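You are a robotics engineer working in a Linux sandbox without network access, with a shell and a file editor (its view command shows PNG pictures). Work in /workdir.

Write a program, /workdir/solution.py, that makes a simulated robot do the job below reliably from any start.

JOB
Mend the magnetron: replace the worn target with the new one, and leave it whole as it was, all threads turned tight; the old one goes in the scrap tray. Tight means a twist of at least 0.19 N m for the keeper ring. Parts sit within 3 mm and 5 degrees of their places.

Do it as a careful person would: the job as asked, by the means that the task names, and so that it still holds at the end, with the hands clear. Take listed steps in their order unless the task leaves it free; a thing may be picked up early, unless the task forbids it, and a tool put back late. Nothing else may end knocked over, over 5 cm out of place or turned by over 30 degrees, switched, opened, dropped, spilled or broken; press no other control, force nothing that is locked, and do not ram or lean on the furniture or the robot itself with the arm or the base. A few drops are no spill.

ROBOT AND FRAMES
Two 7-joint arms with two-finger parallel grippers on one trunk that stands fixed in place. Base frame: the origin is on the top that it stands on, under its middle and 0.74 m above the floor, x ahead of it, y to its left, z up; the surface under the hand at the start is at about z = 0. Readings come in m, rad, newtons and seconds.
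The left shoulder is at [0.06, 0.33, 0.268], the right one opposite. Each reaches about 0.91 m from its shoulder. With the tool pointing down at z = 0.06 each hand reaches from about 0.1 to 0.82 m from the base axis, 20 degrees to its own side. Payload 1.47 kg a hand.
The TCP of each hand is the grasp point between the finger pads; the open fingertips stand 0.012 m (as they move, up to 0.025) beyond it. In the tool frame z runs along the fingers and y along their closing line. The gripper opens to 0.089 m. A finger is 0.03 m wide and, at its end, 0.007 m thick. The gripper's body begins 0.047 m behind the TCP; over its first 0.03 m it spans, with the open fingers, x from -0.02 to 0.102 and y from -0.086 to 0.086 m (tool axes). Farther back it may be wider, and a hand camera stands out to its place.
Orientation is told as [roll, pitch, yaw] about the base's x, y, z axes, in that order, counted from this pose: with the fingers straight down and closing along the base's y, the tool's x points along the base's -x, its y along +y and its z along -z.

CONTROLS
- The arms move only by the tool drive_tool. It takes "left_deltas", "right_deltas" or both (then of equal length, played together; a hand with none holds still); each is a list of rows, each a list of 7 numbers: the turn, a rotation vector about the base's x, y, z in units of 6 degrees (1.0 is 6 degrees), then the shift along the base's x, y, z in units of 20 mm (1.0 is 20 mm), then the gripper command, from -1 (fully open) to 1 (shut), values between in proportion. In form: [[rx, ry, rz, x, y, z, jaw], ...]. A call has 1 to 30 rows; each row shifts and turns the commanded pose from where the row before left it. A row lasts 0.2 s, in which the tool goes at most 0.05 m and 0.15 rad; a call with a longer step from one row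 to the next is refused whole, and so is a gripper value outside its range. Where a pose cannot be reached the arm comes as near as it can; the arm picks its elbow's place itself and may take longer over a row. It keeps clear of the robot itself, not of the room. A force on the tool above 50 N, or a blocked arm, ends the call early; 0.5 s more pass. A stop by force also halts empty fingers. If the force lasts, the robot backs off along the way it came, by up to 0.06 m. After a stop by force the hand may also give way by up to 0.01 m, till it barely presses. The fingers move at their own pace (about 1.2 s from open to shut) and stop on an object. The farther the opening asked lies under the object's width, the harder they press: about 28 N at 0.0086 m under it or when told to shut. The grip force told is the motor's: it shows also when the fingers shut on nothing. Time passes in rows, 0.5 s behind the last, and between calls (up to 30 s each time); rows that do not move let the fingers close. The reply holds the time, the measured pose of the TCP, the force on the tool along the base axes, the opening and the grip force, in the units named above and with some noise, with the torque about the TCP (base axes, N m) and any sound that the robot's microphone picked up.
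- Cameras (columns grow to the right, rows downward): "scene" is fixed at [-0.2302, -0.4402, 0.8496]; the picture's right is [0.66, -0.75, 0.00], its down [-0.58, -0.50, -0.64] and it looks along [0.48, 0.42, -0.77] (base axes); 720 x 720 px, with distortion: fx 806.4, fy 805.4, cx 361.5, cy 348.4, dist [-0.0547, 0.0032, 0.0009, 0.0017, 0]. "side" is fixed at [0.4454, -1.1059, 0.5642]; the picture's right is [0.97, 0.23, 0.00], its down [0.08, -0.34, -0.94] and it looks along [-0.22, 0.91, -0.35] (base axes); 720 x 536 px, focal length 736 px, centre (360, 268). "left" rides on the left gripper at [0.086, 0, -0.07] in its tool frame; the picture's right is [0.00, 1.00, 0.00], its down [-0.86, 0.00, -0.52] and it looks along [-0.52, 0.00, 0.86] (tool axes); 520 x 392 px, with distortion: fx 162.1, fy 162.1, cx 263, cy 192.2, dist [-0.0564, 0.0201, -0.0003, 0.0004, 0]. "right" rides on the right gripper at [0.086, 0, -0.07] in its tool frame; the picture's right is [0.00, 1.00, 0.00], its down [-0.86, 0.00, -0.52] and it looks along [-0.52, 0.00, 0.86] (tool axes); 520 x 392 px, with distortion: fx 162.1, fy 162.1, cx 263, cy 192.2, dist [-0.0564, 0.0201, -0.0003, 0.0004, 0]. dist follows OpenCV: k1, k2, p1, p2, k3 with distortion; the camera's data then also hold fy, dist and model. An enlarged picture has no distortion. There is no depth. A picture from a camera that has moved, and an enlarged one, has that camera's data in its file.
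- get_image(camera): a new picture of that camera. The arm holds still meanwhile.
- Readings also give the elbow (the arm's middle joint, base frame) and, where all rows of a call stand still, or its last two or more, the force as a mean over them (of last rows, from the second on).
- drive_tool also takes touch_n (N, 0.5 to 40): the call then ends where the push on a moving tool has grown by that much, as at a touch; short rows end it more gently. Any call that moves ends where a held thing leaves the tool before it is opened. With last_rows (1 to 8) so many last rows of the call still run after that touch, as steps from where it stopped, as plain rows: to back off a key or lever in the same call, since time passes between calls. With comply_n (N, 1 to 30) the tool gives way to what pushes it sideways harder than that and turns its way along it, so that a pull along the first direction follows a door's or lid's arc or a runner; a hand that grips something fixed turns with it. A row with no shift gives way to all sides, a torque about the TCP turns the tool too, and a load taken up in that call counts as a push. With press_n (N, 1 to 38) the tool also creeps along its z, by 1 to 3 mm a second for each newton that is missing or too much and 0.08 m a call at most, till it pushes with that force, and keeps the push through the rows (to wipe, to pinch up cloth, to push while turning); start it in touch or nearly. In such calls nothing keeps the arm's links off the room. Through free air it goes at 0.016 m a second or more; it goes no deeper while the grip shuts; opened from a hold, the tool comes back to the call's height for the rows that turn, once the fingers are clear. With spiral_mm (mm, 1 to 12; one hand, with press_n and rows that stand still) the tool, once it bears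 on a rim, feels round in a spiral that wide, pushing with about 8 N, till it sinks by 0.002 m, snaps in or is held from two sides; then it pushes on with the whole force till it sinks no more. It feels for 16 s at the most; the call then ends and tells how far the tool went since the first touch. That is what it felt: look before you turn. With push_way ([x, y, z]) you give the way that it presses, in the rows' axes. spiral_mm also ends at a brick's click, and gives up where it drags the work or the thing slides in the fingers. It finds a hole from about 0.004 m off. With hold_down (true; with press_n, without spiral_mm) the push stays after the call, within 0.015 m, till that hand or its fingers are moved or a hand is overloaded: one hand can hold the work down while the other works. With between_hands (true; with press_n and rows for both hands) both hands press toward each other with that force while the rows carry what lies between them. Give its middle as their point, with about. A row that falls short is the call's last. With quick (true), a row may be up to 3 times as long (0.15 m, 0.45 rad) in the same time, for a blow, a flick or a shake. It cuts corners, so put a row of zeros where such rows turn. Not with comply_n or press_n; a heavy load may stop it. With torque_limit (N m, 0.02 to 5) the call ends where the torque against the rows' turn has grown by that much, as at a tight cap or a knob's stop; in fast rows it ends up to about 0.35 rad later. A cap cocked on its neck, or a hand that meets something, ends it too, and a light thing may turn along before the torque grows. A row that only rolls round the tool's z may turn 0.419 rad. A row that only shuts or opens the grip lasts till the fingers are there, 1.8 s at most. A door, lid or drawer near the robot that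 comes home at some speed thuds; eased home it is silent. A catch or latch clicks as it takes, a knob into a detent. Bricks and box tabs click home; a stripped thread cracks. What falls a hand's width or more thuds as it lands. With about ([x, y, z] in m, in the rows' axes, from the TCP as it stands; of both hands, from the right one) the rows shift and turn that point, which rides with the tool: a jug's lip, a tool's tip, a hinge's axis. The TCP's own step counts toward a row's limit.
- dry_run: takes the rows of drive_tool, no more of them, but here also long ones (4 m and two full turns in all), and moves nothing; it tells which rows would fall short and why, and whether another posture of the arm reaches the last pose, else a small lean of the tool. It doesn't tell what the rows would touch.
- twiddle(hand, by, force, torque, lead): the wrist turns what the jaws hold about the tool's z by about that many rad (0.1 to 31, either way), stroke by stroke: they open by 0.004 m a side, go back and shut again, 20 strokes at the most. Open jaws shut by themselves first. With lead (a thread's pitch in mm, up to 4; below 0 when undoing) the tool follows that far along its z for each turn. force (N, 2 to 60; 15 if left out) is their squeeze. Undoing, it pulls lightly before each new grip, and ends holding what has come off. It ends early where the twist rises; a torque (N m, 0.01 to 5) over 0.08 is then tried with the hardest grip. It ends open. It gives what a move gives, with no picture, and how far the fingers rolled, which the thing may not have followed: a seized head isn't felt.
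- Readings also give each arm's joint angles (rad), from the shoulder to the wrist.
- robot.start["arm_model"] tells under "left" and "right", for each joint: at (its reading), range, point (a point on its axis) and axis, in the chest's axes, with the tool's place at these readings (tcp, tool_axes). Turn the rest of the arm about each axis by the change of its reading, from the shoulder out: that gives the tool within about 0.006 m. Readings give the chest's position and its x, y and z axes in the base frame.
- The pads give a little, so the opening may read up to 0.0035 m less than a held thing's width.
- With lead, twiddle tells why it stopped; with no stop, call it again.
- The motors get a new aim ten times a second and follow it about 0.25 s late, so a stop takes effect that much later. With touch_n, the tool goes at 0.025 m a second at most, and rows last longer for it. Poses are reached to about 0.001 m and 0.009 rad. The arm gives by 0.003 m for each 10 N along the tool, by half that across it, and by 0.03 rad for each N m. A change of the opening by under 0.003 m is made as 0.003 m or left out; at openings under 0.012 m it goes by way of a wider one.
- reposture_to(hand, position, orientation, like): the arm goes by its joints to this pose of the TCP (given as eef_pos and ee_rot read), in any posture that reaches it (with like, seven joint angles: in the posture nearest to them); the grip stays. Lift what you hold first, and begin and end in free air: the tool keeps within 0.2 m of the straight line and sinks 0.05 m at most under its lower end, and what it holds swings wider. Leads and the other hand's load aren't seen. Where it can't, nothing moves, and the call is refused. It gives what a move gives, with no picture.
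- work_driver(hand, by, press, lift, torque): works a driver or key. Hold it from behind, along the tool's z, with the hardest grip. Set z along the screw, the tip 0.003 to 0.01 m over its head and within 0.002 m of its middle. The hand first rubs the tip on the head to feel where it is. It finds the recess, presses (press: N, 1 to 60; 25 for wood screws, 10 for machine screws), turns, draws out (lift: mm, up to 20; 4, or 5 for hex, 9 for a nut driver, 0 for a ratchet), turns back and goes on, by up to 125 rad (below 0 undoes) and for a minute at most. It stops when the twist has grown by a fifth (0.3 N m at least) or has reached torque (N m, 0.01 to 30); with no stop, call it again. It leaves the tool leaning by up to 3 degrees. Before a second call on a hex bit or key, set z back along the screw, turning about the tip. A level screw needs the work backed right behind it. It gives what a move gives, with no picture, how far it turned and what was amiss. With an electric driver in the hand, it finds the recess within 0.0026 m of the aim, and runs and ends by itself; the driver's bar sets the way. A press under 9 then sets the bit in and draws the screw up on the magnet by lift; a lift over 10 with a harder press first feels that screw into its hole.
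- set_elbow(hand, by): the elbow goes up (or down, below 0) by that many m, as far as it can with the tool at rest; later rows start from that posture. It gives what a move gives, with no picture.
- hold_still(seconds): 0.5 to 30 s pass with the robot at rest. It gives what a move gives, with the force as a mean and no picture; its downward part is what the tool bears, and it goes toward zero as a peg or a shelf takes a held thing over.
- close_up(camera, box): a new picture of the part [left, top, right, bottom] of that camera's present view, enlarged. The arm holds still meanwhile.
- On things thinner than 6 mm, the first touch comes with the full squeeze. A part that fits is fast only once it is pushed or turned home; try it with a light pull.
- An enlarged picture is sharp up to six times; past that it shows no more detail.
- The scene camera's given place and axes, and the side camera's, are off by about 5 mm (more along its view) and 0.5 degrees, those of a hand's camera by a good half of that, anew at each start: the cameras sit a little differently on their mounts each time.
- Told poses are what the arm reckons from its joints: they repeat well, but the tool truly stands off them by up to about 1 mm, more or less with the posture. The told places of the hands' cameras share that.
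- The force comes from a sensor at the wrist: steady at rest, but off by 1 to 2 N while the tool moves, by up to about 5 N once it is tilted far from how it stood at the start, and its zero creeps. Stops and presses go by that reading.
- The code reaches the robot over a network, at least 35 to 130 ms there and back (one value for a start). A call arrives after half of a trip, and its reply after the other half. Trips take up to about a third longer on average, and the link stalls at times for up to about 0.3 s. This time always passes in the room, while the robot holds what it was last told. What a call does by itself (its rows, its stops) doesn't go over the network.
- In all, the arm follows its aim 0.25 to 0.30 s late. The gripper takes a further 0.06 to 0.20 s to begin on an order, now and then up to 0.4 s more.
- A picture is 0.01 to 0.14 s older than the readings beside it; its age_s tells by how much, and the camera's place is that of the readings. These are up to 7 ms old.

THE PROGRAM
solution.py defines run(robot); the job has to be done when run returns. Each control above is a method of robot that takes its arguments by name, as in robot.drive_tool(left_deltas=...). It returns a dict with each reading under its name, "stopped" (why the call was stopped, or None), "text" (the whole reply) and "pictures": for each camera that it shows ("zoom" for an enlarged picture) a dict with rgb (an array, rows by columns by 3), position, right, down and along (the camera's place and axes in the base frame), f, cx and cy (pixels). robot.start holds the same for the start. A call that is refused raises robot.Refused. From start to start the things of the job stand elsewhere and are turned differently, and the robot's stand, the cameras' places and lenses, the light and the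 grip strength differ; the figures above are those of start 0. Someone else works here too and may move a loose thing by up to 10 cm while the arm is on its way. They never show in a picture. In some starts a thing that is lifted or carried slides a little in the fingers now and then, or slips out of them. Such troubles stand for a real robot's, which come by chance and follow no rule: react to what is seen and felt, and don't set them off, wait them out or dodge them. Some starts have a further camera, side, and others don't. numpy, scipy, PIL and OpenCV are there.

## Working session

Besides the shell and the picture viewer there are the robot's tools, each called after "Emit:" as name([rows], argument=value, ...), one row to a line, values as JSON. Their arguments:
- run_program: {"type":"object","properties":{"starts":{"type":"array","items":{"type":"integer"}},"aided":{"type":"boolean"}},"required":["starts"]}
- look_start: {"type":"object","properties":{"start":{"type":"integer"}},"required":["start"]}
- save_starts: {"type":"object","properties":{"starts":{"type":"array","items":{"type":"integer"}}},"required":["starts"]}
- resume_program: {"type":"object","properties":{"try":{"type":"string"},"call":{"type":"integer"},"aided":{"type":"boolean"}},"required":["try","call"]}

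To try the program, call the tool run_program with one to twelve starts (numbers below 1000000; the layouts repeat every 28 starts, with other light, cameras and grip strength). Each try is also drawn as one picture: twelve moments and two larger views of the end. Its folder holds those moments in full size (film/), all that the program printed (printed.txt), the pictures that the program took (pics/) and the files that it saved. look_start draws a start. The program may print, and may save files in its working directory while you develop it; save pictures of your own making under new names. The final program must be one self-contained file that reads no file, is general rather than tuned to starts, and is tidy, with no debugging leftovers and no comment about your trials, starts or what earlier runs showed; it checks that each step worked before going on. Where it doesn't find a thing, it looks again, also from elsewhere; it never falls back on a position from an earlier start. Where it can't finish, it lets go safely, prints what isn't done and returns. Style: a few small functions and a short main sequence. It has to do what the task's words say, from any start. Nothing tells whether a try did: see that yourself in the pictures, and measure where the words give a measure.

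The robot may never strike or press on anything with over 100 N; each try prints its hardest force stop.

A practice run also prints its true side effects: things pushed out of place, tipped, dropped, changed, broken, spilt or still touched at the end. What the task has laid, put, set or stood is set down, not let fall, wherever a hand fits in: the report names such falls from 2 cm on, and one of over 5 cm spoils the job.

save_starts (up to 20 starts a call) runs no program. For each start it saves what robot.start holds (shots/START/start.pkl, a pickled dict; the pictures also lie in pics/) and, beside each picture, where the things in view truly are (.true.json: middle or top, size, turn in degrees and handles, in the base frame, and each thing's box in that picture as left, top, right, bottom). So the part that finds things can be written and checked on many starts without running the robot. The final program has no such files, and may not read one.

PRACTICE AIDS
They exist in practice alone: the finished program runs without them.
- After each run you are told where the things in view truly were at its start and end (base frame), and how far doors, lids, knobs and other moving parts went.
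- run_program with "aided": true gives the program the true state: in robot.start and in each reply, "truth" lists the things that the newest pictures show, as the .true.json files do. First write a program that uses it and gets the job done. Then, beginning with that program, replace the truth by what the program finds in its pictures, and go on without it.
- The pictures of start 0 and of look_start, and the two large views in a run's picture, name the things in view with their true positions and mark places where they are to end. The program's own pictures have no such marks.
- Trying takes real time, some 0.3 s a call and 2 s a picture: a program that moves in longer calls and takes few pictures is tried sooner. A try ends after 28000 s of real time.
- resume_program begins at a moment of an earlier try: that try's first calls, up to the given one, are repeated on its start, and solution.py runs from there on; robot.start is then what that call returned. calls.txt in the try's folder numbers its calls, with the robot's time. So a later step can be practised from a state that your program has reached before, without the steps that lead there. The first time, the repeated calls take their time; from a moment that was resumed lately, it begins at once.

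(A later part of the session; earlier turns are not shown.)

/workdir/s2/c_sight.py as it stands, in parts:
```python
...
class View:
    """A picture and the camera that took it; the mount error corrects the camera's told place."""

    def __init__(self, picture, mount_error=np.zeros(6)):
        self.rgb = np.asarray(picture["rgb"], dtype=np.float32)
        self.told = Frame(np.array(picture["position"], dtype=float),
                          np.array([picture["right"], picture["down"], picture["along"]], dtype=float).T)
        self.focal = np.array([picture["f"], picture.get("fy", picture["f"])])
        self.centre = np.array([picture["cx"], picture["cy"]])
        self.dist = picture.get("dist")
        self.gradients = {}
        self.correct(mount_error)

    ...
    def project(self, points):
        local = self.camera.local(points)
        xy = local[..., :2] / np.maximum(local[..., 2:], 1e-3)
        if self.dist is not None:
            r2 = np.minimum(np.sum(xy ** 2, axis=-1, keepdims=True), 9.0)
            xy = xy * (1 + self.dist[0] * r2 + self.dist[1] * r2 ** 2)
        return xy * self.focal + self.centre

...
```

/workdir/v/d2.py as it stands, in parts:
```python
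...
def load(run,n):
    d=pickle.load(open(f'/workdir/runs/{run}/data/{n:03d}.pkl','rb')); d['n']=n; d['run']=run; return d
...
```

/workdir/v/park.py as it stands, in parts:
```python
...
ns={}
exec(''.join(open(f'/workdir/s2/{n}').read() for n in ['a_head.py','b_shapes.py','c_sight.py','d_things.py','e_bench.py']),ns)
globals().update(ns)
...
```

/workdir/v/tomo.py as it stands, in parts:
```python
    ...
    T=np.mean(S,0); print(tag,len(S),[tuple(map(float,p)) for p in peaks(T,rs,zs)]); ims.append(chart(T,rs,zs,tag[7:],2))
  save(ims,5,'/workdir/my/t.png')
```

```bash
cd /workdir; for s in 53 46 28 33 37 50 32 51 48; do echo "=== $s"; n=$(grep -n INJECT runs/023_start$s/log.txt | tail -1 | cut -d: -f1); tail -n +$n runs/023_start$s/log.txt | grep -E '^(!! INJ|cands|->|== .*examine|measure)|pic ' | awk '/^measure/{ if(!seen++) print; next} {print}' | sed 's/mount.*//; s/^==.*> //' | cut -c1-200 | head -14 | tr '\n' '|' | sed 's/  */ /g' | cut -c1-900; echo; done
```

```text
=== 53
!! INJECT chimney 6 15| #85 pic 18| #88 pic 19| #91 pic 20|cands 1499 [219.5 -121.0 26.0] tilt 90.0 turn 0.0 0.37; [86.9 -35.2 18.2] tilt 45.8 turn 0.0 0.37; [88.3 -12.4 17.7] tilt 45.8 turn 0.0 0.32;|examine [219.5 -121.0 26.0] tilt 90.0 turn 0.0| #94 pic 21| #97 pic 22|measure chimney: [223.3 -121.8 17.9] tilt 90.0 turn 0.0 s=0.10 d=(3.8 -0.7 -8.1) | true [0.248, -0.072, 0.014] z[0.0, 0.028] yaw 117.0 tilt 176|-> examine None |examine [86.9 -35.2 18.2] tilt 45.8 turn 0.0| #100 pic 23| #103 pic 24|-> examine None |

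=== 46
!! INJECT new target 0 10| #362 pic 58| #365 pic 59| #368 pic 60|cands 1284 [195.0 -235.0 -0.4] tilt 0.0 turn 0.0 0.92; [200.0 -240.0 24.4] tilt 0.0 turn 0.0 0.71; [225.0 -223.4 45.1] tilt 90.0 turn 0.0 0.57;|examine [195.0 -235.0 -0.4] tilt 0.0 turn 0.0| #371 pic 61| #374 pic 62|measure new target: [196.2 -236.8 -0.5] tilt 0.0 turn 0.0 s=0.64 d=(1.2 -1.8 -0.1) | true [0.196, -0.236, 0.003] z[0.0, 0.006] yaw -151.0 tilt 180|-> examine [196.2 -236.8 -0.5] tilt 0.0 turn 0.0 | #378 pic 63|

=== 28
!! INJECT shutter 6 12| #61 pic 14| #64 pic 15| #67 pic 16|cands 1728 [305.0 -146.7 0.0] tilt 0.0 turn 90.0 0.35; [300.7 -115.8 0.0] tilt 0.0 turn -70.0 0.32; [305.8 -145.7 0.0] tilt 0.0 turn -20.0 0.32;|examine [305.0 -146.7 0.0] tilt 0.0 turn 90.0| #70 pic 17| #73 pic 18|measure shutter: [302.4 -145.6 3.0] tilt 0.0 turn 90.5 s=0.17 d=(-2.6 1.1 3.0) | true [0.317, -0.096, 0.022] z[-0.018, 0.062] yaw -76.0 tilt 90|-> examine None |examine [300.7 -115.8 0.0] tilt 0.0 turn -70.0| #76 pic 19| #79 pic 20|-> examine None |

=== 33
!! INJECT new target 4 11| #336 pic 53| #340 pic 54| #344 pic 55|cands 1042 [338.4 180.0 19.1] tilt 90.0 turn 0.0 0.52; [338.4 185.0 45.1] tilt 90.0 turn 0.0 0.49; [274.1 126.8 19.1] tilt 90.0 turn 0.0 0.48;|examine [338.4 180.0 19.1] tilt 90.0 turn 0.0| #347 pic 56| #350 pic 57|measure new target: [333.0 174.3 11.2] tilt 90.0 turn 0.0 s=0.23 d=(-5.3 -5.7 -7.9) | true [0.292, 0.148, 0.011] z[0.008, 0.014] yaw -123.0 tilt 0|-> examine None |examine [338.4 185.0 45.1] tilt 90.0 turn 0.0| #353 pic 58| #356 pic 59|-> examine None |

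=== 37
!! INJECT chimney 4 16| #91 pic 18| #94 pic 19| #97 pic 20|cands 1220 [258.4 20.6 9.5] tilt 22.9 turn 0.0 0.33; [280.0 12.9 26.0] tilt 90.0 turn 0.0 0.32; [176.6 -29.4 35.4] tilt 22.9 turn 0.0 0.30;|examine [258.4 20.6 9.5] tilt 22.9 turn 0.0| #100 pic 21| #103 pic 22|measure chimney: [259.2 23.4 7.8] tilt 22.9 turn 0.0 s=0.14 d=(0.8 2.8 -1.7) | true [0.26, 0.052, 0.025] z[0.003, 0.046] yaw -106.0 tilt 19|-> examine None |examine [280.0 12.9 26.0] tilt 90.0 turn 0.0| #106 pic 23| #109 pic 24|-> examine None |

=== 50
!! INJECT new target 6 11|examine [259.6 230.0 60.0] tilt 0.0 turn -0.0| #324 pic 45| #327 pic 46|measure new target: [259.5 227.9 57.2] tilt 0.0 turn -0.0 s=0.51 d=(-0.0 -2.0 -2.8) | true [0.18, 0.15, 0.008] z[0.0, 0.016] yaw -93.0 tilt 166|-> examine [259.5 227.9 57.2] tilt 0.0 turn -0.0 | #330 pic 47|examine [259.6 230.0 60.0] tilt 0.0 turn -0.0| #333 pic 48| #337 pic 49|-> examine [259.4 230.1 54.3] tilt 0.0 turn -0.0 |

=== 32
!! INJECT worn target 6 12|examine [216.2 78.0 0.4] tilt 0.0 turn -0.3| #292 pic 45| #295 pic 46|measure scrap tray: [216.1 78.6 0.4] tilt 0.0 turn -0.4 s=0.72 d=(-0.1 0.6 0.0) | true [0.215, 0.081, 0.013] z[0.0, 0.025] yaw -90.0 tilt 0|-> examine [216.1 78.6 0.4] tilt 0.0 turn -0.4 | #298 pic 47| #301 pic 48| #305 pic 49|cands 1173 [230.0 147.5 17.8] tilt 134.2 turn 0.0 0.63; [205.0 147.5 17.8] tilt 134.2 turn 0.0 0.63; [185.0 147.5 17.8] tilt 134.2 turn 0.0 0.62;|examine [230.0 147.5 17.8] tilt 134.2 turn 0.0| #308 pic 50| #312 pic 51|-> examine [246.4 135.2 46.2] tilt 92.6 turn -0.4 |

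=== 51
!! INJECT ground shield 1 9| #136 pic 29| #139 pic 30| #142 pic 31|cands 1114 [228.5 106.9 49.5] tilt 134.2 turn 0.0 0.36; [263.3 72.2 20.7] tilt 45.8 turn 0.0 0.35; [351.3 97.5 23.0] tilt 22.9 turn 0.0 0.33;|examine [228.5 106.9 49.5] tilt 134.2 turn 0.0| #145 pic 32| #148 pic 33|measure ground shield: [223.8 110.5 50.3] tilt 134.2 turn 0.0 s=0.08 d=(-4.6 3.6 0.8) | true [0.21, -0.02, 0.058] z[0.033, 0.083] yaw -80.0 tilt 0|-> examine None |examine [263.3 72.2 20.7] tilt 45.8 turn 0.0| #151 pic 34| #154 pic 35|-> examine None |

=== 48
!! INJECT chimney 7 18| #82 pic 18| #85 pic 19| #88 pic 20|cands 1641 [333.6 105.8 18.2] tilt 45.8 turn 0.0 0.35; [273.4 106.5 18.0] tilt 45.8 turn 0.0 0.35; [218.4 101.5 18.0] tilt 45.8 turn 0.0 0.34;|examine [333.6 105.8 18.2] tilt 45.8 turn 0.0| #91 pic 21| #94 pic 22|measure chimney: [338.4 111.2 15.3] tilt 45.8 turn 0.0 s=0.12 d=(4.8 5.4 -2.9) | true [0.338, 0.106, 0.026] z[-0.011, 0.062] yaw -10.0 tilt 90|-> examine [336.3 94.2 24.9] tilt 89.8 turn 5.4 |
```

```bash
cd /workdir && cat > v/crop.py <<'EOF'
# crop.py name size run:pic ...   crops round the true place of the named thing ('-' = per item: run:pic:name)
import sys,pickle,numpy as np,cv2
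ns={}
exec(''.join(open(f'/workdir/s2/{n}').read() for n in ['a_head.py','b_shapes.py','c_sight.py']),ns)
globals().update(ns)
size=int(sys.argv[1]); ncol=int(sys.argv[2]); ims=[]
for a in sys.argv[3:]:
    run,n,xyz=a.split(':'); p=np.array([float(v) for v in xyz.split(',')])
    d=pickle.load(open(f'/workdir/runs/{run}/data/{int(n):03d}.pkl','rb')); v=View(d['picture'],d['mount_error'])
    c=v.project(p); r=0.07*v.focal[0]/np.linalg.norm(p-v.camera.position); k=size/(2*r)
    im=cv2.warpAffine(v.rgb.astype(np.uint8)[...,::-1].copy(),np.array([[k,0,size/2-k*c[0]],[0,k,size/2-k*c[1]]]),(size,size),flags=cv2.INTER_CUBIC)
    cv2.putText(im,f'{run[4:]}:{n}',(4,14),0,0.5,(0,255,255)); ims.append(im)
while len(ims)%ncol: ims.append(0*ims[0])
cv2.imwrite('/workdir/my/t.png',np.vstack([np.hstack(ims[k:k+ncol]) for k in range(0,len(ims),ncol)]))
EOF
python v/crop.py 300 4 023_start53:18:.248,-.072,.014 023_start53:20:.248,-.072,.014 023_start46:59:.196,-.236,.003 023_start28:15:.317,-.096,.022 023_start28:16:.317,-.096,.022 023_start33:54:.292,.148,.011 023_start37:18:.26,.052,.025 023_start37:20:.26,.052,.025 023_start50:45:.18,.15,.008 023_start32:48:.209,-.003,.019 023_start51:30:.21,-.02,.058 023_start48:19:.338,.106,.026; for s in 53 46 28 33 37 50 32 51 48; do grep -A1 INJECT runs/023_start$s/log.txt | tail -1 | cut -c1-80; done
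```

```text
   #78 136.4 drive 9 p=[0.2078, -0.0227, 0.1046] r=[0.0, -0.002, 2.443] F=[-0.4,
   #355 491.9 drive 3 p=[0.1922, -0.2301, 0.1485] r=[-0.002, -0.16, 1.92] F=[0.0
   #54 93.0 drive 9 p=[0.2137, -0.2307, 0.1378] r=[0.012, 0.005, -3.135] F=[-0.1
   #329 482.0 drive 7 p=[0.2763, 0.186, 0.1489] r=[0.004, 0.005, 1.916] F=[-0.1,
   #83 142.2 drive 7 p=[0.2241, 0.014, 0.1474] r=[0.0, -0.002, 2.447] F=[0.4, -0
   #317 467.3 drive 9 p=[0.2592, 0.2233, 0.1311] r=[-0.008, 0.004, 2.093] F=[0.0
   #284 407.8 drive 9 p=[0.2156, 0.0437, 0.0625] r=[0.0, 0.005, 1.918] F=[0.0, 0
   #129 192.6 drive 4 p=[0.2671, -0.0202, 0.1264] r=[-0.002, 0.0, 1.922] F=[0.7,
   #73 133.9 drive 10 p=[0.1954, 0.0597, 0.0844] r=[0.0, 0.0, 2.445] F=[0.3, -0.
```

View /workdir/my/t.png

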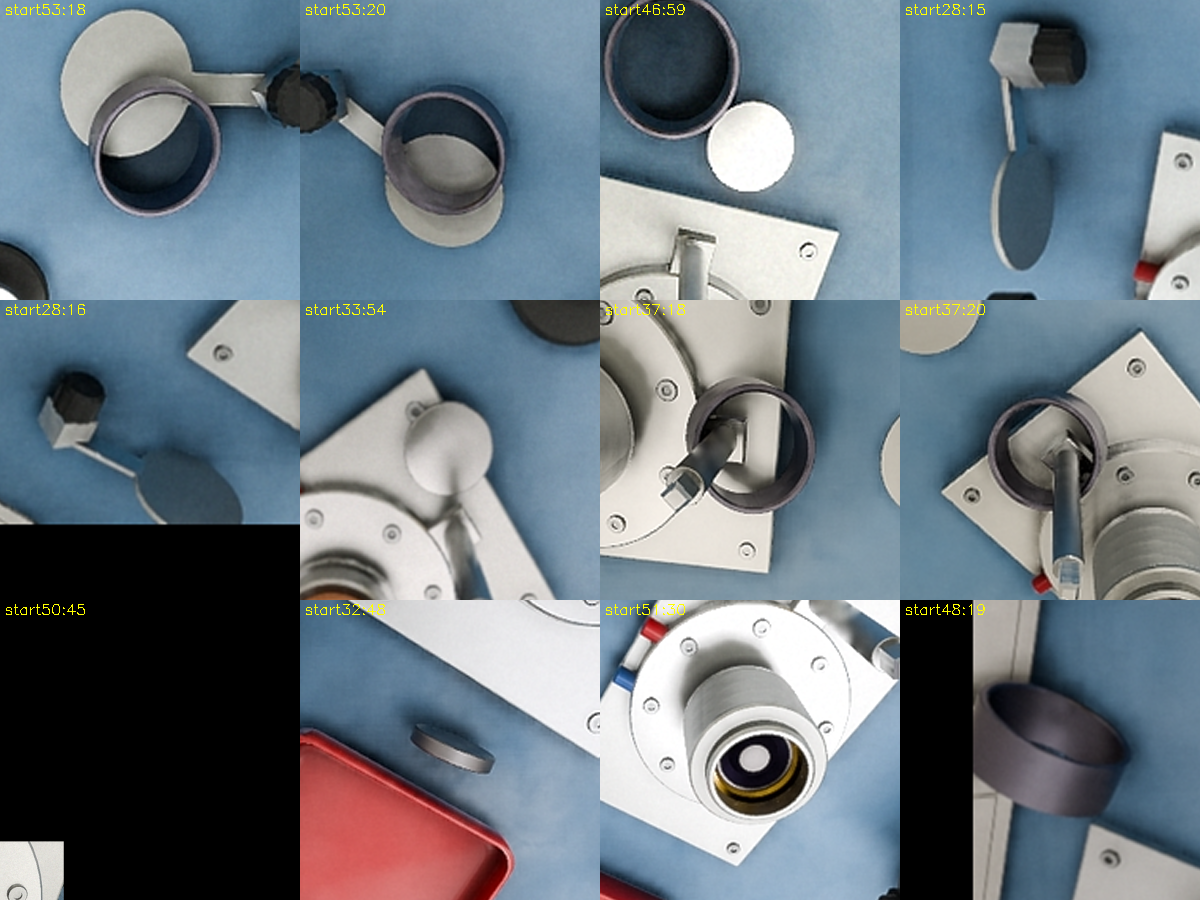

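```bash
cd /workdir && n=$(grep -n 'did not get round' runs/023_start33/log.txt | head -1 | cut -d: -f1); sed -n "$((n-12)),$((n+16))p" runs/023_start33/log.txt | grep -v '^==' | sed 's/head pan, tilt: [^]]*]//; s/T=[^]]*]//' | cut -c1-210; cat v/fall1.py; echo; for r in 019_start12 019_start15 019_start18 022_start4 022_start19 023_start35 023_start51; do grep -m1 -A60 'left the tool' runs/$r/log.txt | grep -E 'left the tool|^-> exam' | head -2 | sed 's/r=.*//; s/mount.*//' | tr '\n' ' '; echo; done
```

```text
measure new target: [257.9 135.4 22.1] tilt 90.0 turn 0.0 s=0.21 d=(-2.1 -1.3 3.0) | true [0.292, 0.148, 0.011] z[0.008, 0.014] yaw -123.0 tilt 0
measure new target: [293.1 152.2 5.7] tilt 45.8 turn 0.0 s=0.37 d=(2.3 4.9 -7.7) | true [0.292, 0.148, 0.011] z[0.008, 0.014] yaw -123.0 tilt 0
measure new target: [291.3 149.0 7.9] tilt 32.3 turn -1.8 s=0.37 d=(2.2 1.8 -7.5) | true [0.292, 0.148, 0.011] z[0.008, 0.014] yaw -123.0 tilt 0
-> examine [292.3 149.0 7.9] tilt 0.9 turn -0.2 mount [-1.8 -0.3  9.3  7.4 -3.9 -1.8]
   #365 527.9 drive 10 p=[0.2956, 0.1461, 0.0865] r=[-0.005, 0.077, 2.438] F=[-0.2, -0.2, 0.3]  w=0.0495 g=0.0  
chose cost 0.41 strain 0.00 of 128 at [0.2957 0.1459 0.0297] yaw 2.44 lean [0.   0.08 0.  ] [4.014 0.08  0.006]
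   #366 pic 62
measure new target: [292.0 148.9 7.6] tilt 0.9 turn -0.2 s=0.68 d=(-0.3 -0.1 -0.2) | true [0.292, 0.148, 0.011] z[0.008, 0.014] yaw -123.0 tilt 0
   #367 528.9 drive 1 p=[0.2956, 0.146, 0.0866] r=[-0.005, 0.077, 2.438] F=[-0.2, -0.3, 0.2]  w=0.0495 g=0.0  
   #368 532.5 drive 14 p=[0.2959, 0.1457, 0.0364] r=[-0.004, 0.077, 2.438] F=[-0.4, -0.2, 1.1]  w=0.0495 g=0.0 touch_n=4 stopped in row 14 (left hand): the force on the tool changed by as much as was asked; the
   #369 533.9 drive 4 p=[0.2957, 0.1458, 0.0667] r=[-0.005, 0.079, 2.438] F=[-0.2, -0.2, 0.0]  w=0.0495 g=0.1  
!! close_on Mishap the fingers did not get round it
!! pick Mishap the fingers did not get round it
!! fit Mishap the fingers did not get round it
   #371 535.8 drive 5 p=[0.2967, 0.1466, 0.0624] r=[-0.012, 0.077, 2.789] F=[-0.4, -0.6, 0.2]  w=0.0495 g=0.0  
chose cost 0.50 strain 0.01 of 127 at [0.2963 0.1471 0.0295] yaw 2.79 lean [ 0.01  0.08 -0.  ] [4.363 0.08  0.006]
   #372 pic 63
measure new target: [291.6 149.2 7.1] tilt 0.9 turn -0.2 s=0.71 d=(-0.4 0.3 -0.5) | true [0.292, 0.148, 0.011] z[0.008, 0.014] yaw -123.0 tilt 0
   #373 536.8 drive 1 p=[0.2966, 0.1466, 0.0624] r=[-0.012, 0.077, 2.789] F=[-0.3, -0.5, 0.3]  w=0.0495 g=0.0  
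   #374 537.7 drive 2 p=[0.2958, 0.1482, 0.0625] r=[-0.012, 0.077, 2.789] F=[-0.3, -0.3, 0.2]  w=0.0495 g=0.1  
   #375 538.7 drive 2 p=[0.2954, 0.1469, 0.0625] r=[-0.012, 0.077, 2.787] F=[-0.4, -0.3, 0.5]  w=0.0495 g=0.1  
   #376 539.7 drive 2 p=[0.2954, 0.147, 0.0625] r=[-0.012, 0.077, 2.787] F=[-0.5, -0.5, 0.4]  w=0.0495 g=0.3  
   #377 540.6 drive 2 p=[0.2958, 0.148, 0.0626] r=[-0.012, 0.077, 2.789] F=[-0.2, -0.4, 0.4]  w=0.0495 g=0.0  
import os; os.environ['MODS']='a_head b_shapes c_sight d_things e_bench'
from d2 import *
import time
def bench_of(run):
    b=pickle.load(open(f'runs/{run}/bench.pkl','rb')); B=Bench(); B.free,B.clutter=b['free'],b['clutter']
    B.magnetron.shape=BARE_MAGNETRON; B.stand.shape=STAND
    for t in (B.magnetron,B.tray,B.stand,*B.parts):
        t.put_at(Frame(*b['frames'][t.name]))
    for p in B.parts: p.seat=B.magnetron.frame@p.seat
    return B
def fm(f): return f"{np.round(1000*f.position,1)} ax {np.round(f.axes[:,2],2)}"
def V(run,*ns): return [View(d['picture'],d['mount_error']) for d in (load(run,n) for n in ns)]
if __name__=='__main__':
    run='018_start21'; B=bench_of(run); sh,ch,S=B.parts[:3]
    sh.put_at(Frame(np.array([.301,-.247,0]),rotation(UP*1.47))); ch.put_at(Frame(np.array([.22,-.17,0]))); S.lost=True
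    views=V(run,29,30,31); cells=apart(GRID,np.array([.127,-.096]))<0.14
    for o in B.rivals(S): cells&=apart(GRID,o.centre)>0.7*o.radius
    alone=signed_distance(B.relief(S).covered)>S.radius/2
    for region in (cells&alone,cells&~alone&(B.clutter==0)):
        t0=time.time(); F,sc=resting_frames(S,views,GRID[region],CELL,B.relief(S,False))
        for k in best_few(np.array([f.place(S.middle) for f in F]),sc,3,0.02): print(np.round(1000*F[k].place(S.middle)),fm(F[k]),round(sc[k],2))
        print(time.time()-t0)
    views=V(run,34,35); t0=time.time()
    spots=np.array([.175,-.195,0])+lattice(steps(0.015,0.0025),steps(0.015,0.0025))
    F,sc=resting_frames(S,views,spots,0.0025,B.relief(S,False))
    for k in np.argsort(-sc)[:6]:
        f,s=measure(S,F[k],views); print(round(sc[k],2),fm(F[k]),'->',fm(f),np.round(1000*f.place(S.middle),1),round(s,2))
    print(time.time()-t0)

   #292 434.9 drive 15 p=[0.205, 0.0237, 0.1399]  -> examine [122.5 -15.5 14.9] tilt 180.0 turn 0.0  
   #474 718.0 drive 9 p=[0.2146, -0.0016, 0.0746]  -> examine [222.5 -2.4 -1.0] tilt 0.5 turn 95.1  
   #205 313.1 drive 10 p=[0.2964, -0.061, 0.0734]  -> examine [392.0 -44.1 14.1] tilt 180.0 turn 0.0  
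   #459 640.3 drive 9 p=[0.0842, -0.1795, 0.0752]  -> examine [79.0 -191.6 0.2] tilt 0.5 turn 133.3  
   #56 109.0 drive 14 p=[0.2587, -0.0381, 0.0781]  -> examine [293.7 -2.4 -0.6] tilt 0.2 turn 112.5  
   #87 143.3 drive 13 p=[0.2094, -0.1195, 0.1266]  -> examine [209.3 -120.0 32.9] tilt 0.0 turn 0.1  
   #77 122.6 drive 13 p=[0.2792, 0.0565, 0.0984]  -> examine [311.8 66.8 -0.7] tilt 0.0 turn 0.0  
```

```bash
cd /workdir && ls && wc -l s2/*.py && cat build2.sh && cat s2/a_head.py s2/b_shapes.py s2/c_sight.py
```

```text
__pycache__
build.sh
build2.sh
dv.py
ed.py
exp.py
exp_drop.py
ik.py
last.sh
lay.py
lib.py
mont.py
my
pics
rmap.py
runs
s2
shots
show.py
solution.py
src
start0
summ.py
t_mask.py
tile.py
v
  102 s2/a_head.py
  109 s2/b_shapes.py
  145 s2/c_sight.py
   67 s2/d_things.py
  133 s2/e_bench.py
  226 s2/f_hand.py
  164 s2/g_find.py
  167 s2/h_handle.py
  192 s2/i_steps.py
   77 s2/z_dev.py
 1382 total
# build2.sh [dev]
cd /workdir; cat s2/[a-i]_*.py > solution.py; [ "$1" = dev ] && cat s2/z_dev.py >> solution.py; [ -n "$2" ] && cat "$2" >> solution.py; python -m py_compile solution.py; wc -l solution.py
"""Replace the worn target of a magnetron.

One arm does the work and its hand camera finds the things by their edges.
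Every grasp and every fit begins with a close look and ends with a check.
Lengths are in m and angles in rad, except that shapes are drawn in mm.
"""
from contextlib import suppress
from dataclasses import dataclass, field
from functools import cache, cached_property
from itertools import product

import cv2
import numpy as np
from scipy import ndimage
from scipy.optimize import least_squares
from scipy.spatial.transform import Rotation

TAU = 2 * np.pi
UP = np.array([0.0, 0.0, 1.0])


class Failure(Exception):
    """The job cannot be finished."""


class Mishap(Exception):
    """A step went wrong in a way that a new attempt can mend."""


# --------------------------------------------------------------------- geometry

def unit(v):
    return v / np.maximum(np.linalg.norm(v, axis=-1, keepdims=True), 1e-12)


def wrap(angle):
    return (angle + np.pi) % TAU - np.pi


def heading(angle):
    return np.stack([np.cos(angle), np.sin(angle), np.zeros_like(angle)], axis=-1)


def bearing(v):
    return np.arctan2(v[..., 1], v[..., 0])


def rotation(vector):
    return Rotation.from_rotvec(vector).as_matrix()


def at_height(point, z):
    return np.array([point[0], point[1], z])


def apart(a, b):
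    """Horizontal distance."""
    return np.linalg.norm(np.asarray(a)[..., :2] - np.asarray(b)[..., :2], axis=-1)


def around(count):
    return np.arange(count) * TAU / count


def steps(half, step):
    return np.arange(-half, half + step / 2, step)


def lattice(xs, ys, zs=(0.0,)):
    return np.stack(np.meshgrid(xs, ys, zs, indexing="ij"), axis=-1).reshape(-1, 3)


@dataclass
class Frame:
    """Where a rigid thing is and how it is turned."""
    position: np.ndarray
    axes: np.ndarray = field(default_factory=lambda: np.eye(3))

    def __matmul__(self, inner):
        return Frame(self.place(inner.position), self.axes @ inner.axes)

    def place(self, points):
        return self.position + points @ self.axes.T

    def local(self, points):
        return (points - self.position) @ self.axes

    def seen_from(self, outer):
        return Frame(outer.local(self.position), outer.axes.T @ self.axes)

    def nudged(self, shift, turn=(0.0, 0.0, 0.0)):
        return Frame(self.position + shift, rotation(turn) @ self.axes)

    @property
    def tilt(self):
        return np.arccos(np.clip(self.axes[2, 2], -1, 1))

    @property
    def turn(self):
        return np.arctan2(self.axes[1, 0] - self.axes[0, 1], self.axes[0, 0] + self.axes[1, 1])


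# ----------------------------------------------------------------------- shapes

class Shape:
    """A rigid body: points on its edges, the edges' directions, and a test for its inside."""

    def __init__(self, points, tangents, contains, wall=np.zeros((0, 2))):
        self.points, self.tangents, self.contains = points, tangents, contains
        self.wall = wall        # (radius, z) along a round wall whose outline shows

    def __add__(self, other):
        return Shape(np.vstack([self.points, other.points]), np.vstack([self.tangents, other.tangents]),
                     lambda p: self.contains(p) | other.contains(p))

    def moved(self, x=0.0, y=0.0, z=0.0):
        shift = np.array([x, y, z]) / 1000
        return Shape(self.points + shift, self.tangents, lambda p: self.contains(p - shift))

    def plain(self):
        """The same body as a thing that only hides others."""
        return Shape(self.points[:0], self.tangents[:0], self.contains)

    @cached_property
    def skin(self):
        """Points all over the surface, a millimetre apart."""
        spans = [np.arange(low + 0.0005, high, 0.001) for low, high in zip(self.points.min(0), self.points.max(0))]
        points = lattice(*spans)
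        solid = self.contains(points).reshape([len(span) for span in spans])
        return points[(solid & ~ndimage.binary_erosion(solid)).ravel()]

    def edges(self, frame, eye):
        """The edges that can be seen from the eye, in the body's own axes."""
        eye, (radii, heights) = frame.local(eye), self.wall.T[..., None]
        spread = np.arccos(np.minimum(radii[:, 0] / np.hypot(*eye[:2]), 1))
        sides = np.vstack([radii * heading(bearing(eye) + way * spread) + heights * UP for way in (-1, 1)])
        points, tangents = np.vstack([self.points, sides]), np.vstack([self.tangents, 0 * sides + UP])
        depths = np.cumsum(np.geomspace(0.0006, 0.004, 60))[:, None, None]
        seen = ~self.contains(points + depths * unit(eye - points)).any(axis=0)
        return points[seen], tangents[seen]


def turned(*profile, count=48):
    """A body turned about z from a closed profile of (radius, z) corners."""
    profile = np.array(profile, dtype=float)
    low = profile[:, 1].min() - 1
    section = np.zeros((int(10 * np.ptp(profile[:, 1])) + 20, int(10 * profile[:, 0].max()) + 10), np.uint8)
    cv2.fillPoly(section, [np.int32(np.round(10 * (profile - (0, low))))], 1)
    section = cv2.erode(section, np.ones((3, 3), np.uint8)).astype(bool)

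    def contains(p):
        row = np.clip(1e4 * p[..., 2] - 10 * low, 0, section.shape[0] - 1)
        column = np.minimum(1e4 * np.hypot(p[..., 0], p[..., 1]), section.shape[1] - 1)
        return section[row.astype(int), column.astype(int)]

    circles = [(r * heading(around(count)) + z * UP) / 1000 for r, z in profile if r > 0]
    wall = profile[profile[:, 0] > profile[:, 0].max() - 0.2]
    wall = np.linspace(wall[0], wall[-1], int(np.ptp(wall[:, 1]) / 1.5) + 2)[1:-1] / 1000
    return Shape(np.vstack(circles), np.tile(heading(around(count) + TAU / 4), (len(circles), 1)), contains, wall)


def disc(radius, bottom, top, count=48):
    return turned((0, bottom), (radius, bottom), (radius, top), (0, top), count=count)


def block(xs, ys, zs, spacing=5, ends=True):
    """A box with its level edges; without ends, only with those along x."""
    low, high = np.array([xs, ys, zs], dtype=float).T
    along_x = lattice(np.arange(low[0] + spacing / 2, high[0], spacing), ys, zs)
    along_y = lattice(xs if ends else [], np.arange(low[1] + spacing / 2, high[1], spacing), zs)
    tangents = np.repeat(np.eye(3)[:2], [len(along_x), len(along_y)], axis=0)
    return Shape(np.vstack([along_x, along_y]) / 1000, tangents,
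                 lambda p: np.all((1000 * p > low + 0.1) & (1000 * p < high - 0.1), axis=-1))


def tray_shape():
    """A square tray with a thin wall."""
    side = np.vstack([lattice([x], steps(42, 6), [z]) for x, z in ((59.6, 24), (58.1, 25.5), (53.5, 4), (56, 0))])
    turns = [rotation(UP * angle) for angle in around(4)]
    return Shape(np.vstack([side @ turn.T for turn in turns]) / 1000,
                 np.repeat([turn[:, 1] for turn in turns], len(side), axis=0),
                 lambda p: (np.max(abs(p[..., :2]), axis=-1) < 0.0595) & (p[..., 2] < 0.025)
                 & ((np.max(abs(p[..., :2]), axis=-1) > 0.0565) | (p[..., 2] < 0.0038)))


BASE = block((-65.25, 65.25), (-90.5, 90.5), (0, 5.6)) + turned((0, 5), (56.4, 5), (56.5, 17), (0, 17))
BOLTS = [disc(4, 17, 22).moved(*46 * heading(angle)[:2]) for angle in around(8) + TAU / 16]
BOLTS += [disc(4, 5, 10).moved(x, y) for x, y in product((-54, 54), (-79, 79))]
FITTINGS = sum(BOLTS, block((50, 65), (-19, 19), (5, 17)) + block((-10, 10), (-76, -56), (5, 16)))
CATHODE = turned((0, 17), (29.5, 17), (29.5, 32), (26.4, 32), (26.4, 46), (22.2, 46), (22.2, 61.6),
                 (20.2, 61.6), (20.2, 60), (0, 60))
BARE_MAGNETRON = BASE + FITTINGS + CATHODE + disc(6.5, 5, 112).moved(y=-66)
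WHOLE_MAGNETRON = (BASE + disc(28, 101.7, 103.2) + turned((0, 125), (10.45, 130.1), (0, 130.1)).moved(y=-66)
                   + (disc(29.5, 15, 75) + disc(26, 75, 99) + block((-6, 6), (-55, -28), (101, 104))
                      + (disc(11, 101, 130) + disc(6, 5, 101)).moved(y=-66)).plain())
SHUTTER = ((turned((0, 0.5), (28, 2.15), (0, 2.15)) + disc(28, 0.5, 2.15).plain()).moved(x=66.3)
           + block((12, 39), (-6, 6), (0, 2.4), spacing=2, ends=False)
           + turned((0, 20), (10.9, 28.6), (0, 30), count=32) + disc(11, 0, 29).plain())
CHIMNEY = turned((23.05, 1.1), (24, 0), (26, 0.5), (26, 23.4), (25.6, 24.2), (24, 24.2), (23.05, 23.1))
SHIELD = turned((26.8, 1), (27.8, 0), (29.6, 0.3), (29.6, 42.4), (28.7, 43.5), (22.75, 43.5), (22.75, 49.1),
                (21.4, 50.5), (19.6, 50.3), (19.6, 40), (26.8, 40))
RING = turned((22.25, 1), (23.2, 0), (25.5, 0.3), (25.6, 13.9), (24.7, 15.15), (17.95, 15.15), (16.55, 13.5),
              (16.6, 12), (22.25, 12))
WORN_TARGET = turned((0, 0), (19.06, 0.5), (19.1, 5.95), (15.4, 6.5), (11, 2.7), (6.65, 6.5), (0, 6.5))
NEW_TARGET = turned((0, 0), (19.13, 0.35), (19.13, 5.7), (18.6, 6.35), (0, 6.35))
STAND = turned((0, 0), (30.07, 0), (30.07, 5.7), (28.1, 7.85), (12.1, 7.85), (12.1, 26), (0, 26))
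STAND_HEIGHT = 0.026
TRAY = tray_shape()
TRAY_FLOOR = 0.004


# --------------------------------------------------------------------- pictures

def sample(image, pixels):
    """The image's values at pixels (..., 2), interpolated."""
    flat = np.clip(pixels, -9, 9999).astype(np.float32).reshape(-1, 2)
    padded = np.resize(flat, (len(flat) // 1024 + 1, 1024, 2))
    values = cv2.remap(image, padded, None, cv2.INTER_LINEAR, borderMode=cv2.BORDER_REPLICATE)
    return values.reshape((-1,) + image.shape[2:])[:len(flat)].reshape(pixels.shape[:-1] + image.shape[2:])


class View:
    """A picture and the camera that took it; the mount error corrects the camera's told place."""

    def __init__(self, picture, mount_error=np.zeros(6)):
        self.rgb = np.asarray(picture["rgb"], dtype=np.float32)
        self.told = Frame(np.array(picture["position"], dtype=float),
                          np.array([picture["right"], picture["down"], picture["along"]], dtype=float).T)
        self.focal = np.array([picture["f"], picture.get("fy", picture["f"])])
        self.centre = np.array([picture["cx"], picture["cy"]])
        self.dist = picture.get("dist")
        self.gradients = {}
        self.correct(mount_error)

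    def correct(self, mount_error):
        self.camera = self.told @ Frame(mount_error[:3], rotation(mount_error[3:]))

    def project(self, points):
        local = self.camera.local(points)
        xy = local[..., :2] / np.maximum(local[..., 2:], 1e-3)
        if self.dist is not None:
            r2 = np.minimum(np.sum(xy ** 2, axis=-1, keepdims=True), 9.0)
            xy = xy * (1 + self.dist[0] * r2 + self.dist[1] * r2 ** 2)
        return xy * self.focal + self.centre

    def inside(self, pixels):
        height, width = self.rgb.shape[:2]
        return (abs(pixels[..., 0] - width / 2) < width / 2 - 4) & (abs(pixels[..., 1] - height / 2) < height / 2 - 4)

    def outline(self, points, tangents):
        """Pixels of edge points, and the edges' normals in the picture."""
        pixels = self.project(points)
        return pixels, unit(self.project(points + 1e-4 * tangents) - pixels)[..., ::-1] * (1, -1)

    def contrast(self, pixels, normals, blur):
        """How clearly the picture shows an edge with this normal at these pixels, from 0 to 1."""
        if blur not in self.gradients:
            logs = cv2.GaussianBlur(np.log(self.rgb + 20), (0, 0), blur)
            gx, gy = (cv2.Sobel(logs, -1, *order, scale=blur / 8) for order in ((1, 0), (0, 1)))
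            self.gradients[blur] = np.stack([np.sum(g, axis=-1) for g in (gx * gx, gx * gy, gy * gy)], axis=-1)
        xx, xy, yy = np.moveaxis(sample(self.gradients[blur], pixels), -1, 0)
        nx, ny = np.moveaxis(normals.astype(np.float32), -1, 0)
        across = np.maximum(nx * nx * xx + 2 * nx * ny * xy + ny * ny * yy, 0)
        strength = np.maximum(np.sqrt(across) - 2 * np.sqrt(np.maximum(xx + yy - across, 0)), 0)
        return self.inside(pixels) * strength / (strength + 0.025)

    def nearest_edges(self, pixels, normals, reach):
        """The best edge within reach along each normal: how far off it is, and its contrast."""
        offsets = steps(reach + 0.5, 0.5)
        line = self.contrast(pixels[:, None] + offsets[:, None] * normals[:, None], normals[:, None], 1.0)
        before, here, after = line[:, :-2], line[:, 1:-1], line[:, 2:]
        peaks = here * ((here > before) & (here >= after) & (here > 0.2))
        exact = offsets[1:-1] + 0.25 * (before - after) / np.minimum(before - 2 * here + after, -1e-6)
        best = np.arange(len(line)), np.argmax(peaks * np.exp(-(offsets[1:-1] / (0.6 * reach)) ** 2), axis=1)
        return np.where(peaks[best] > 0, exact[best], 0), peaks[best]


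def match_edges(layout, spread, reaches):
    """Adjust parameters, each free by about its spread, until the model's edges lie on the pictures'.

    layout(parameters) gives (view, points, tangents) for each picture.
    Returns the parameters and the share of the edges that were found.
    """
    def gaps(x):
        return np.concatenate([np.sum((view.project(points) - pixels) * normals, axis=-1)
                               for (view, points, _), (pixels, normals, _) in zip(layout(x * spread), targets)])

    def misses(x):
        scaled = weights * gaps(x) / (reach / 6)
        return np.append(reach / 6 * np.sign(scaled) * np.sqrt(np.log1p(scaled ** 2)), 0.3 * x)

    x = np.zeros(len(spread))
    for reach in reaches:
        targets = []
        for view, points, tangents in layout(x * spread):
            pixels, normals = view.outline(points, tangents)
            offsets, weights = view.nearest_edges(pixels, normals, reach)
            targets.append((pixels + offsets[:, None] * normals, normals, weights))
        weights = np.concatenate([target[2] for target in targets])
        x = least_squares(misses, x, max_nfev=6).x
    return x * spread, np.mean((abs(gaps(x)) < 1) & (weights > 0))


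def scan(shape, frame, shifts, views, step):
    """How well the two best pictures show the shape at each of the shifts, which lie a step apart."""
    middle = frame.nudged(shifts.mean(axis=0))
    scores = []
    for view in views:
        points, tangents = (a[::len(a) // 100 + 1] for a in shape.edges(middle, view.camera.position))
        pixels, normals = view.outline(frame.place(points) + shifts[:, None], tangents @ frame.axes.T)
        blur = 0.5 * step * view.focal[0] / np.linalg.norm(middle.position - view.camera.position)
        scores.append(view.contrast(pixels, normals, max(1.0, round(2 * blur) / 2)).mean(axis=1))
    return np.sort(scores, axis=0)[-2:].mean(axis=0)


def refine(shape, frame, views, spread, reaches=(6, 4, 3, 2.5)):
    """The shape's exact frame, given a near one, and the share of its edges that were found.

    The arm's place is not quite as told, so the sight lines of two views may pass each other by a little.
    """
    seen = [(view, *shape.edges(frame, view.camera.position)) for view in views]
    across = unit(np.cross(*(views[k].camera.position - frame.position for k in (0, -1))))

    def layout(step):
        moved = frame.nudged(step[:3], frame.axes @ step[3:6])
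        return [(view, moved.place(points) + way * step[6] * across, tangents @ moved.axes.T)
                for way, (view, points, tangents) in zip((-1, 1), seen)]

    step, support = match_edges(layout, np.array([*spread, 0.0003]), reaches)
    return frame.nudged(step[:3], frame.axes @ step[3:6]), support


def best_few(points, scores, count, distance):
    """Indices of the highest scores whose points lie at least the distance apart."""
    chosen, scores = [], np.array(scores, dtype=float)
    while len(chosen) < count and np.isfinite(scores).any():
        chosen.append(np.argmax(scores))
        scores[np.linalg.norm(points - points[chosen[-1]], axis=1) < distance] = -np.inf
    return chosen


def measure(thing, guess, views):
    """The thing's frame near the guess, and the share of its edges that were found.

    A tilt away from the guess is only believed if it is distinct.
    """
    shifts = lattice(steps(0.005, 0.001), steps(0.005, 0.001), steps(0.006, 0.001) - 0.003)
    shape, turn = thing.shape, 0.0 if thing.round else 0.03
    scores = scan(shape, guess, shifts, views, 0.001) - 4 * np.linalg.norm(shifts, axis=1)
    frame, support = max((refine(shape, guess.nudged(shifts[k]), views, [0.002] * 3 + [0, 0, turn], (4, 3, 2.5))
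                          for k in best_few(shifts, scores, 3, 0.0018)), key=lambda fit: fit[1])
    tilted, more = refine(shape, frame, views, [0.002] * 3 + [0.06, 0.06, turn], (10, 8, 6, 4, 3, 2.5))
    distinct = (more - support - 0.02) * tilted.seen_from(frame).tilt > 0.001
    return (tilted, more) if distinct else (frame, support)
```

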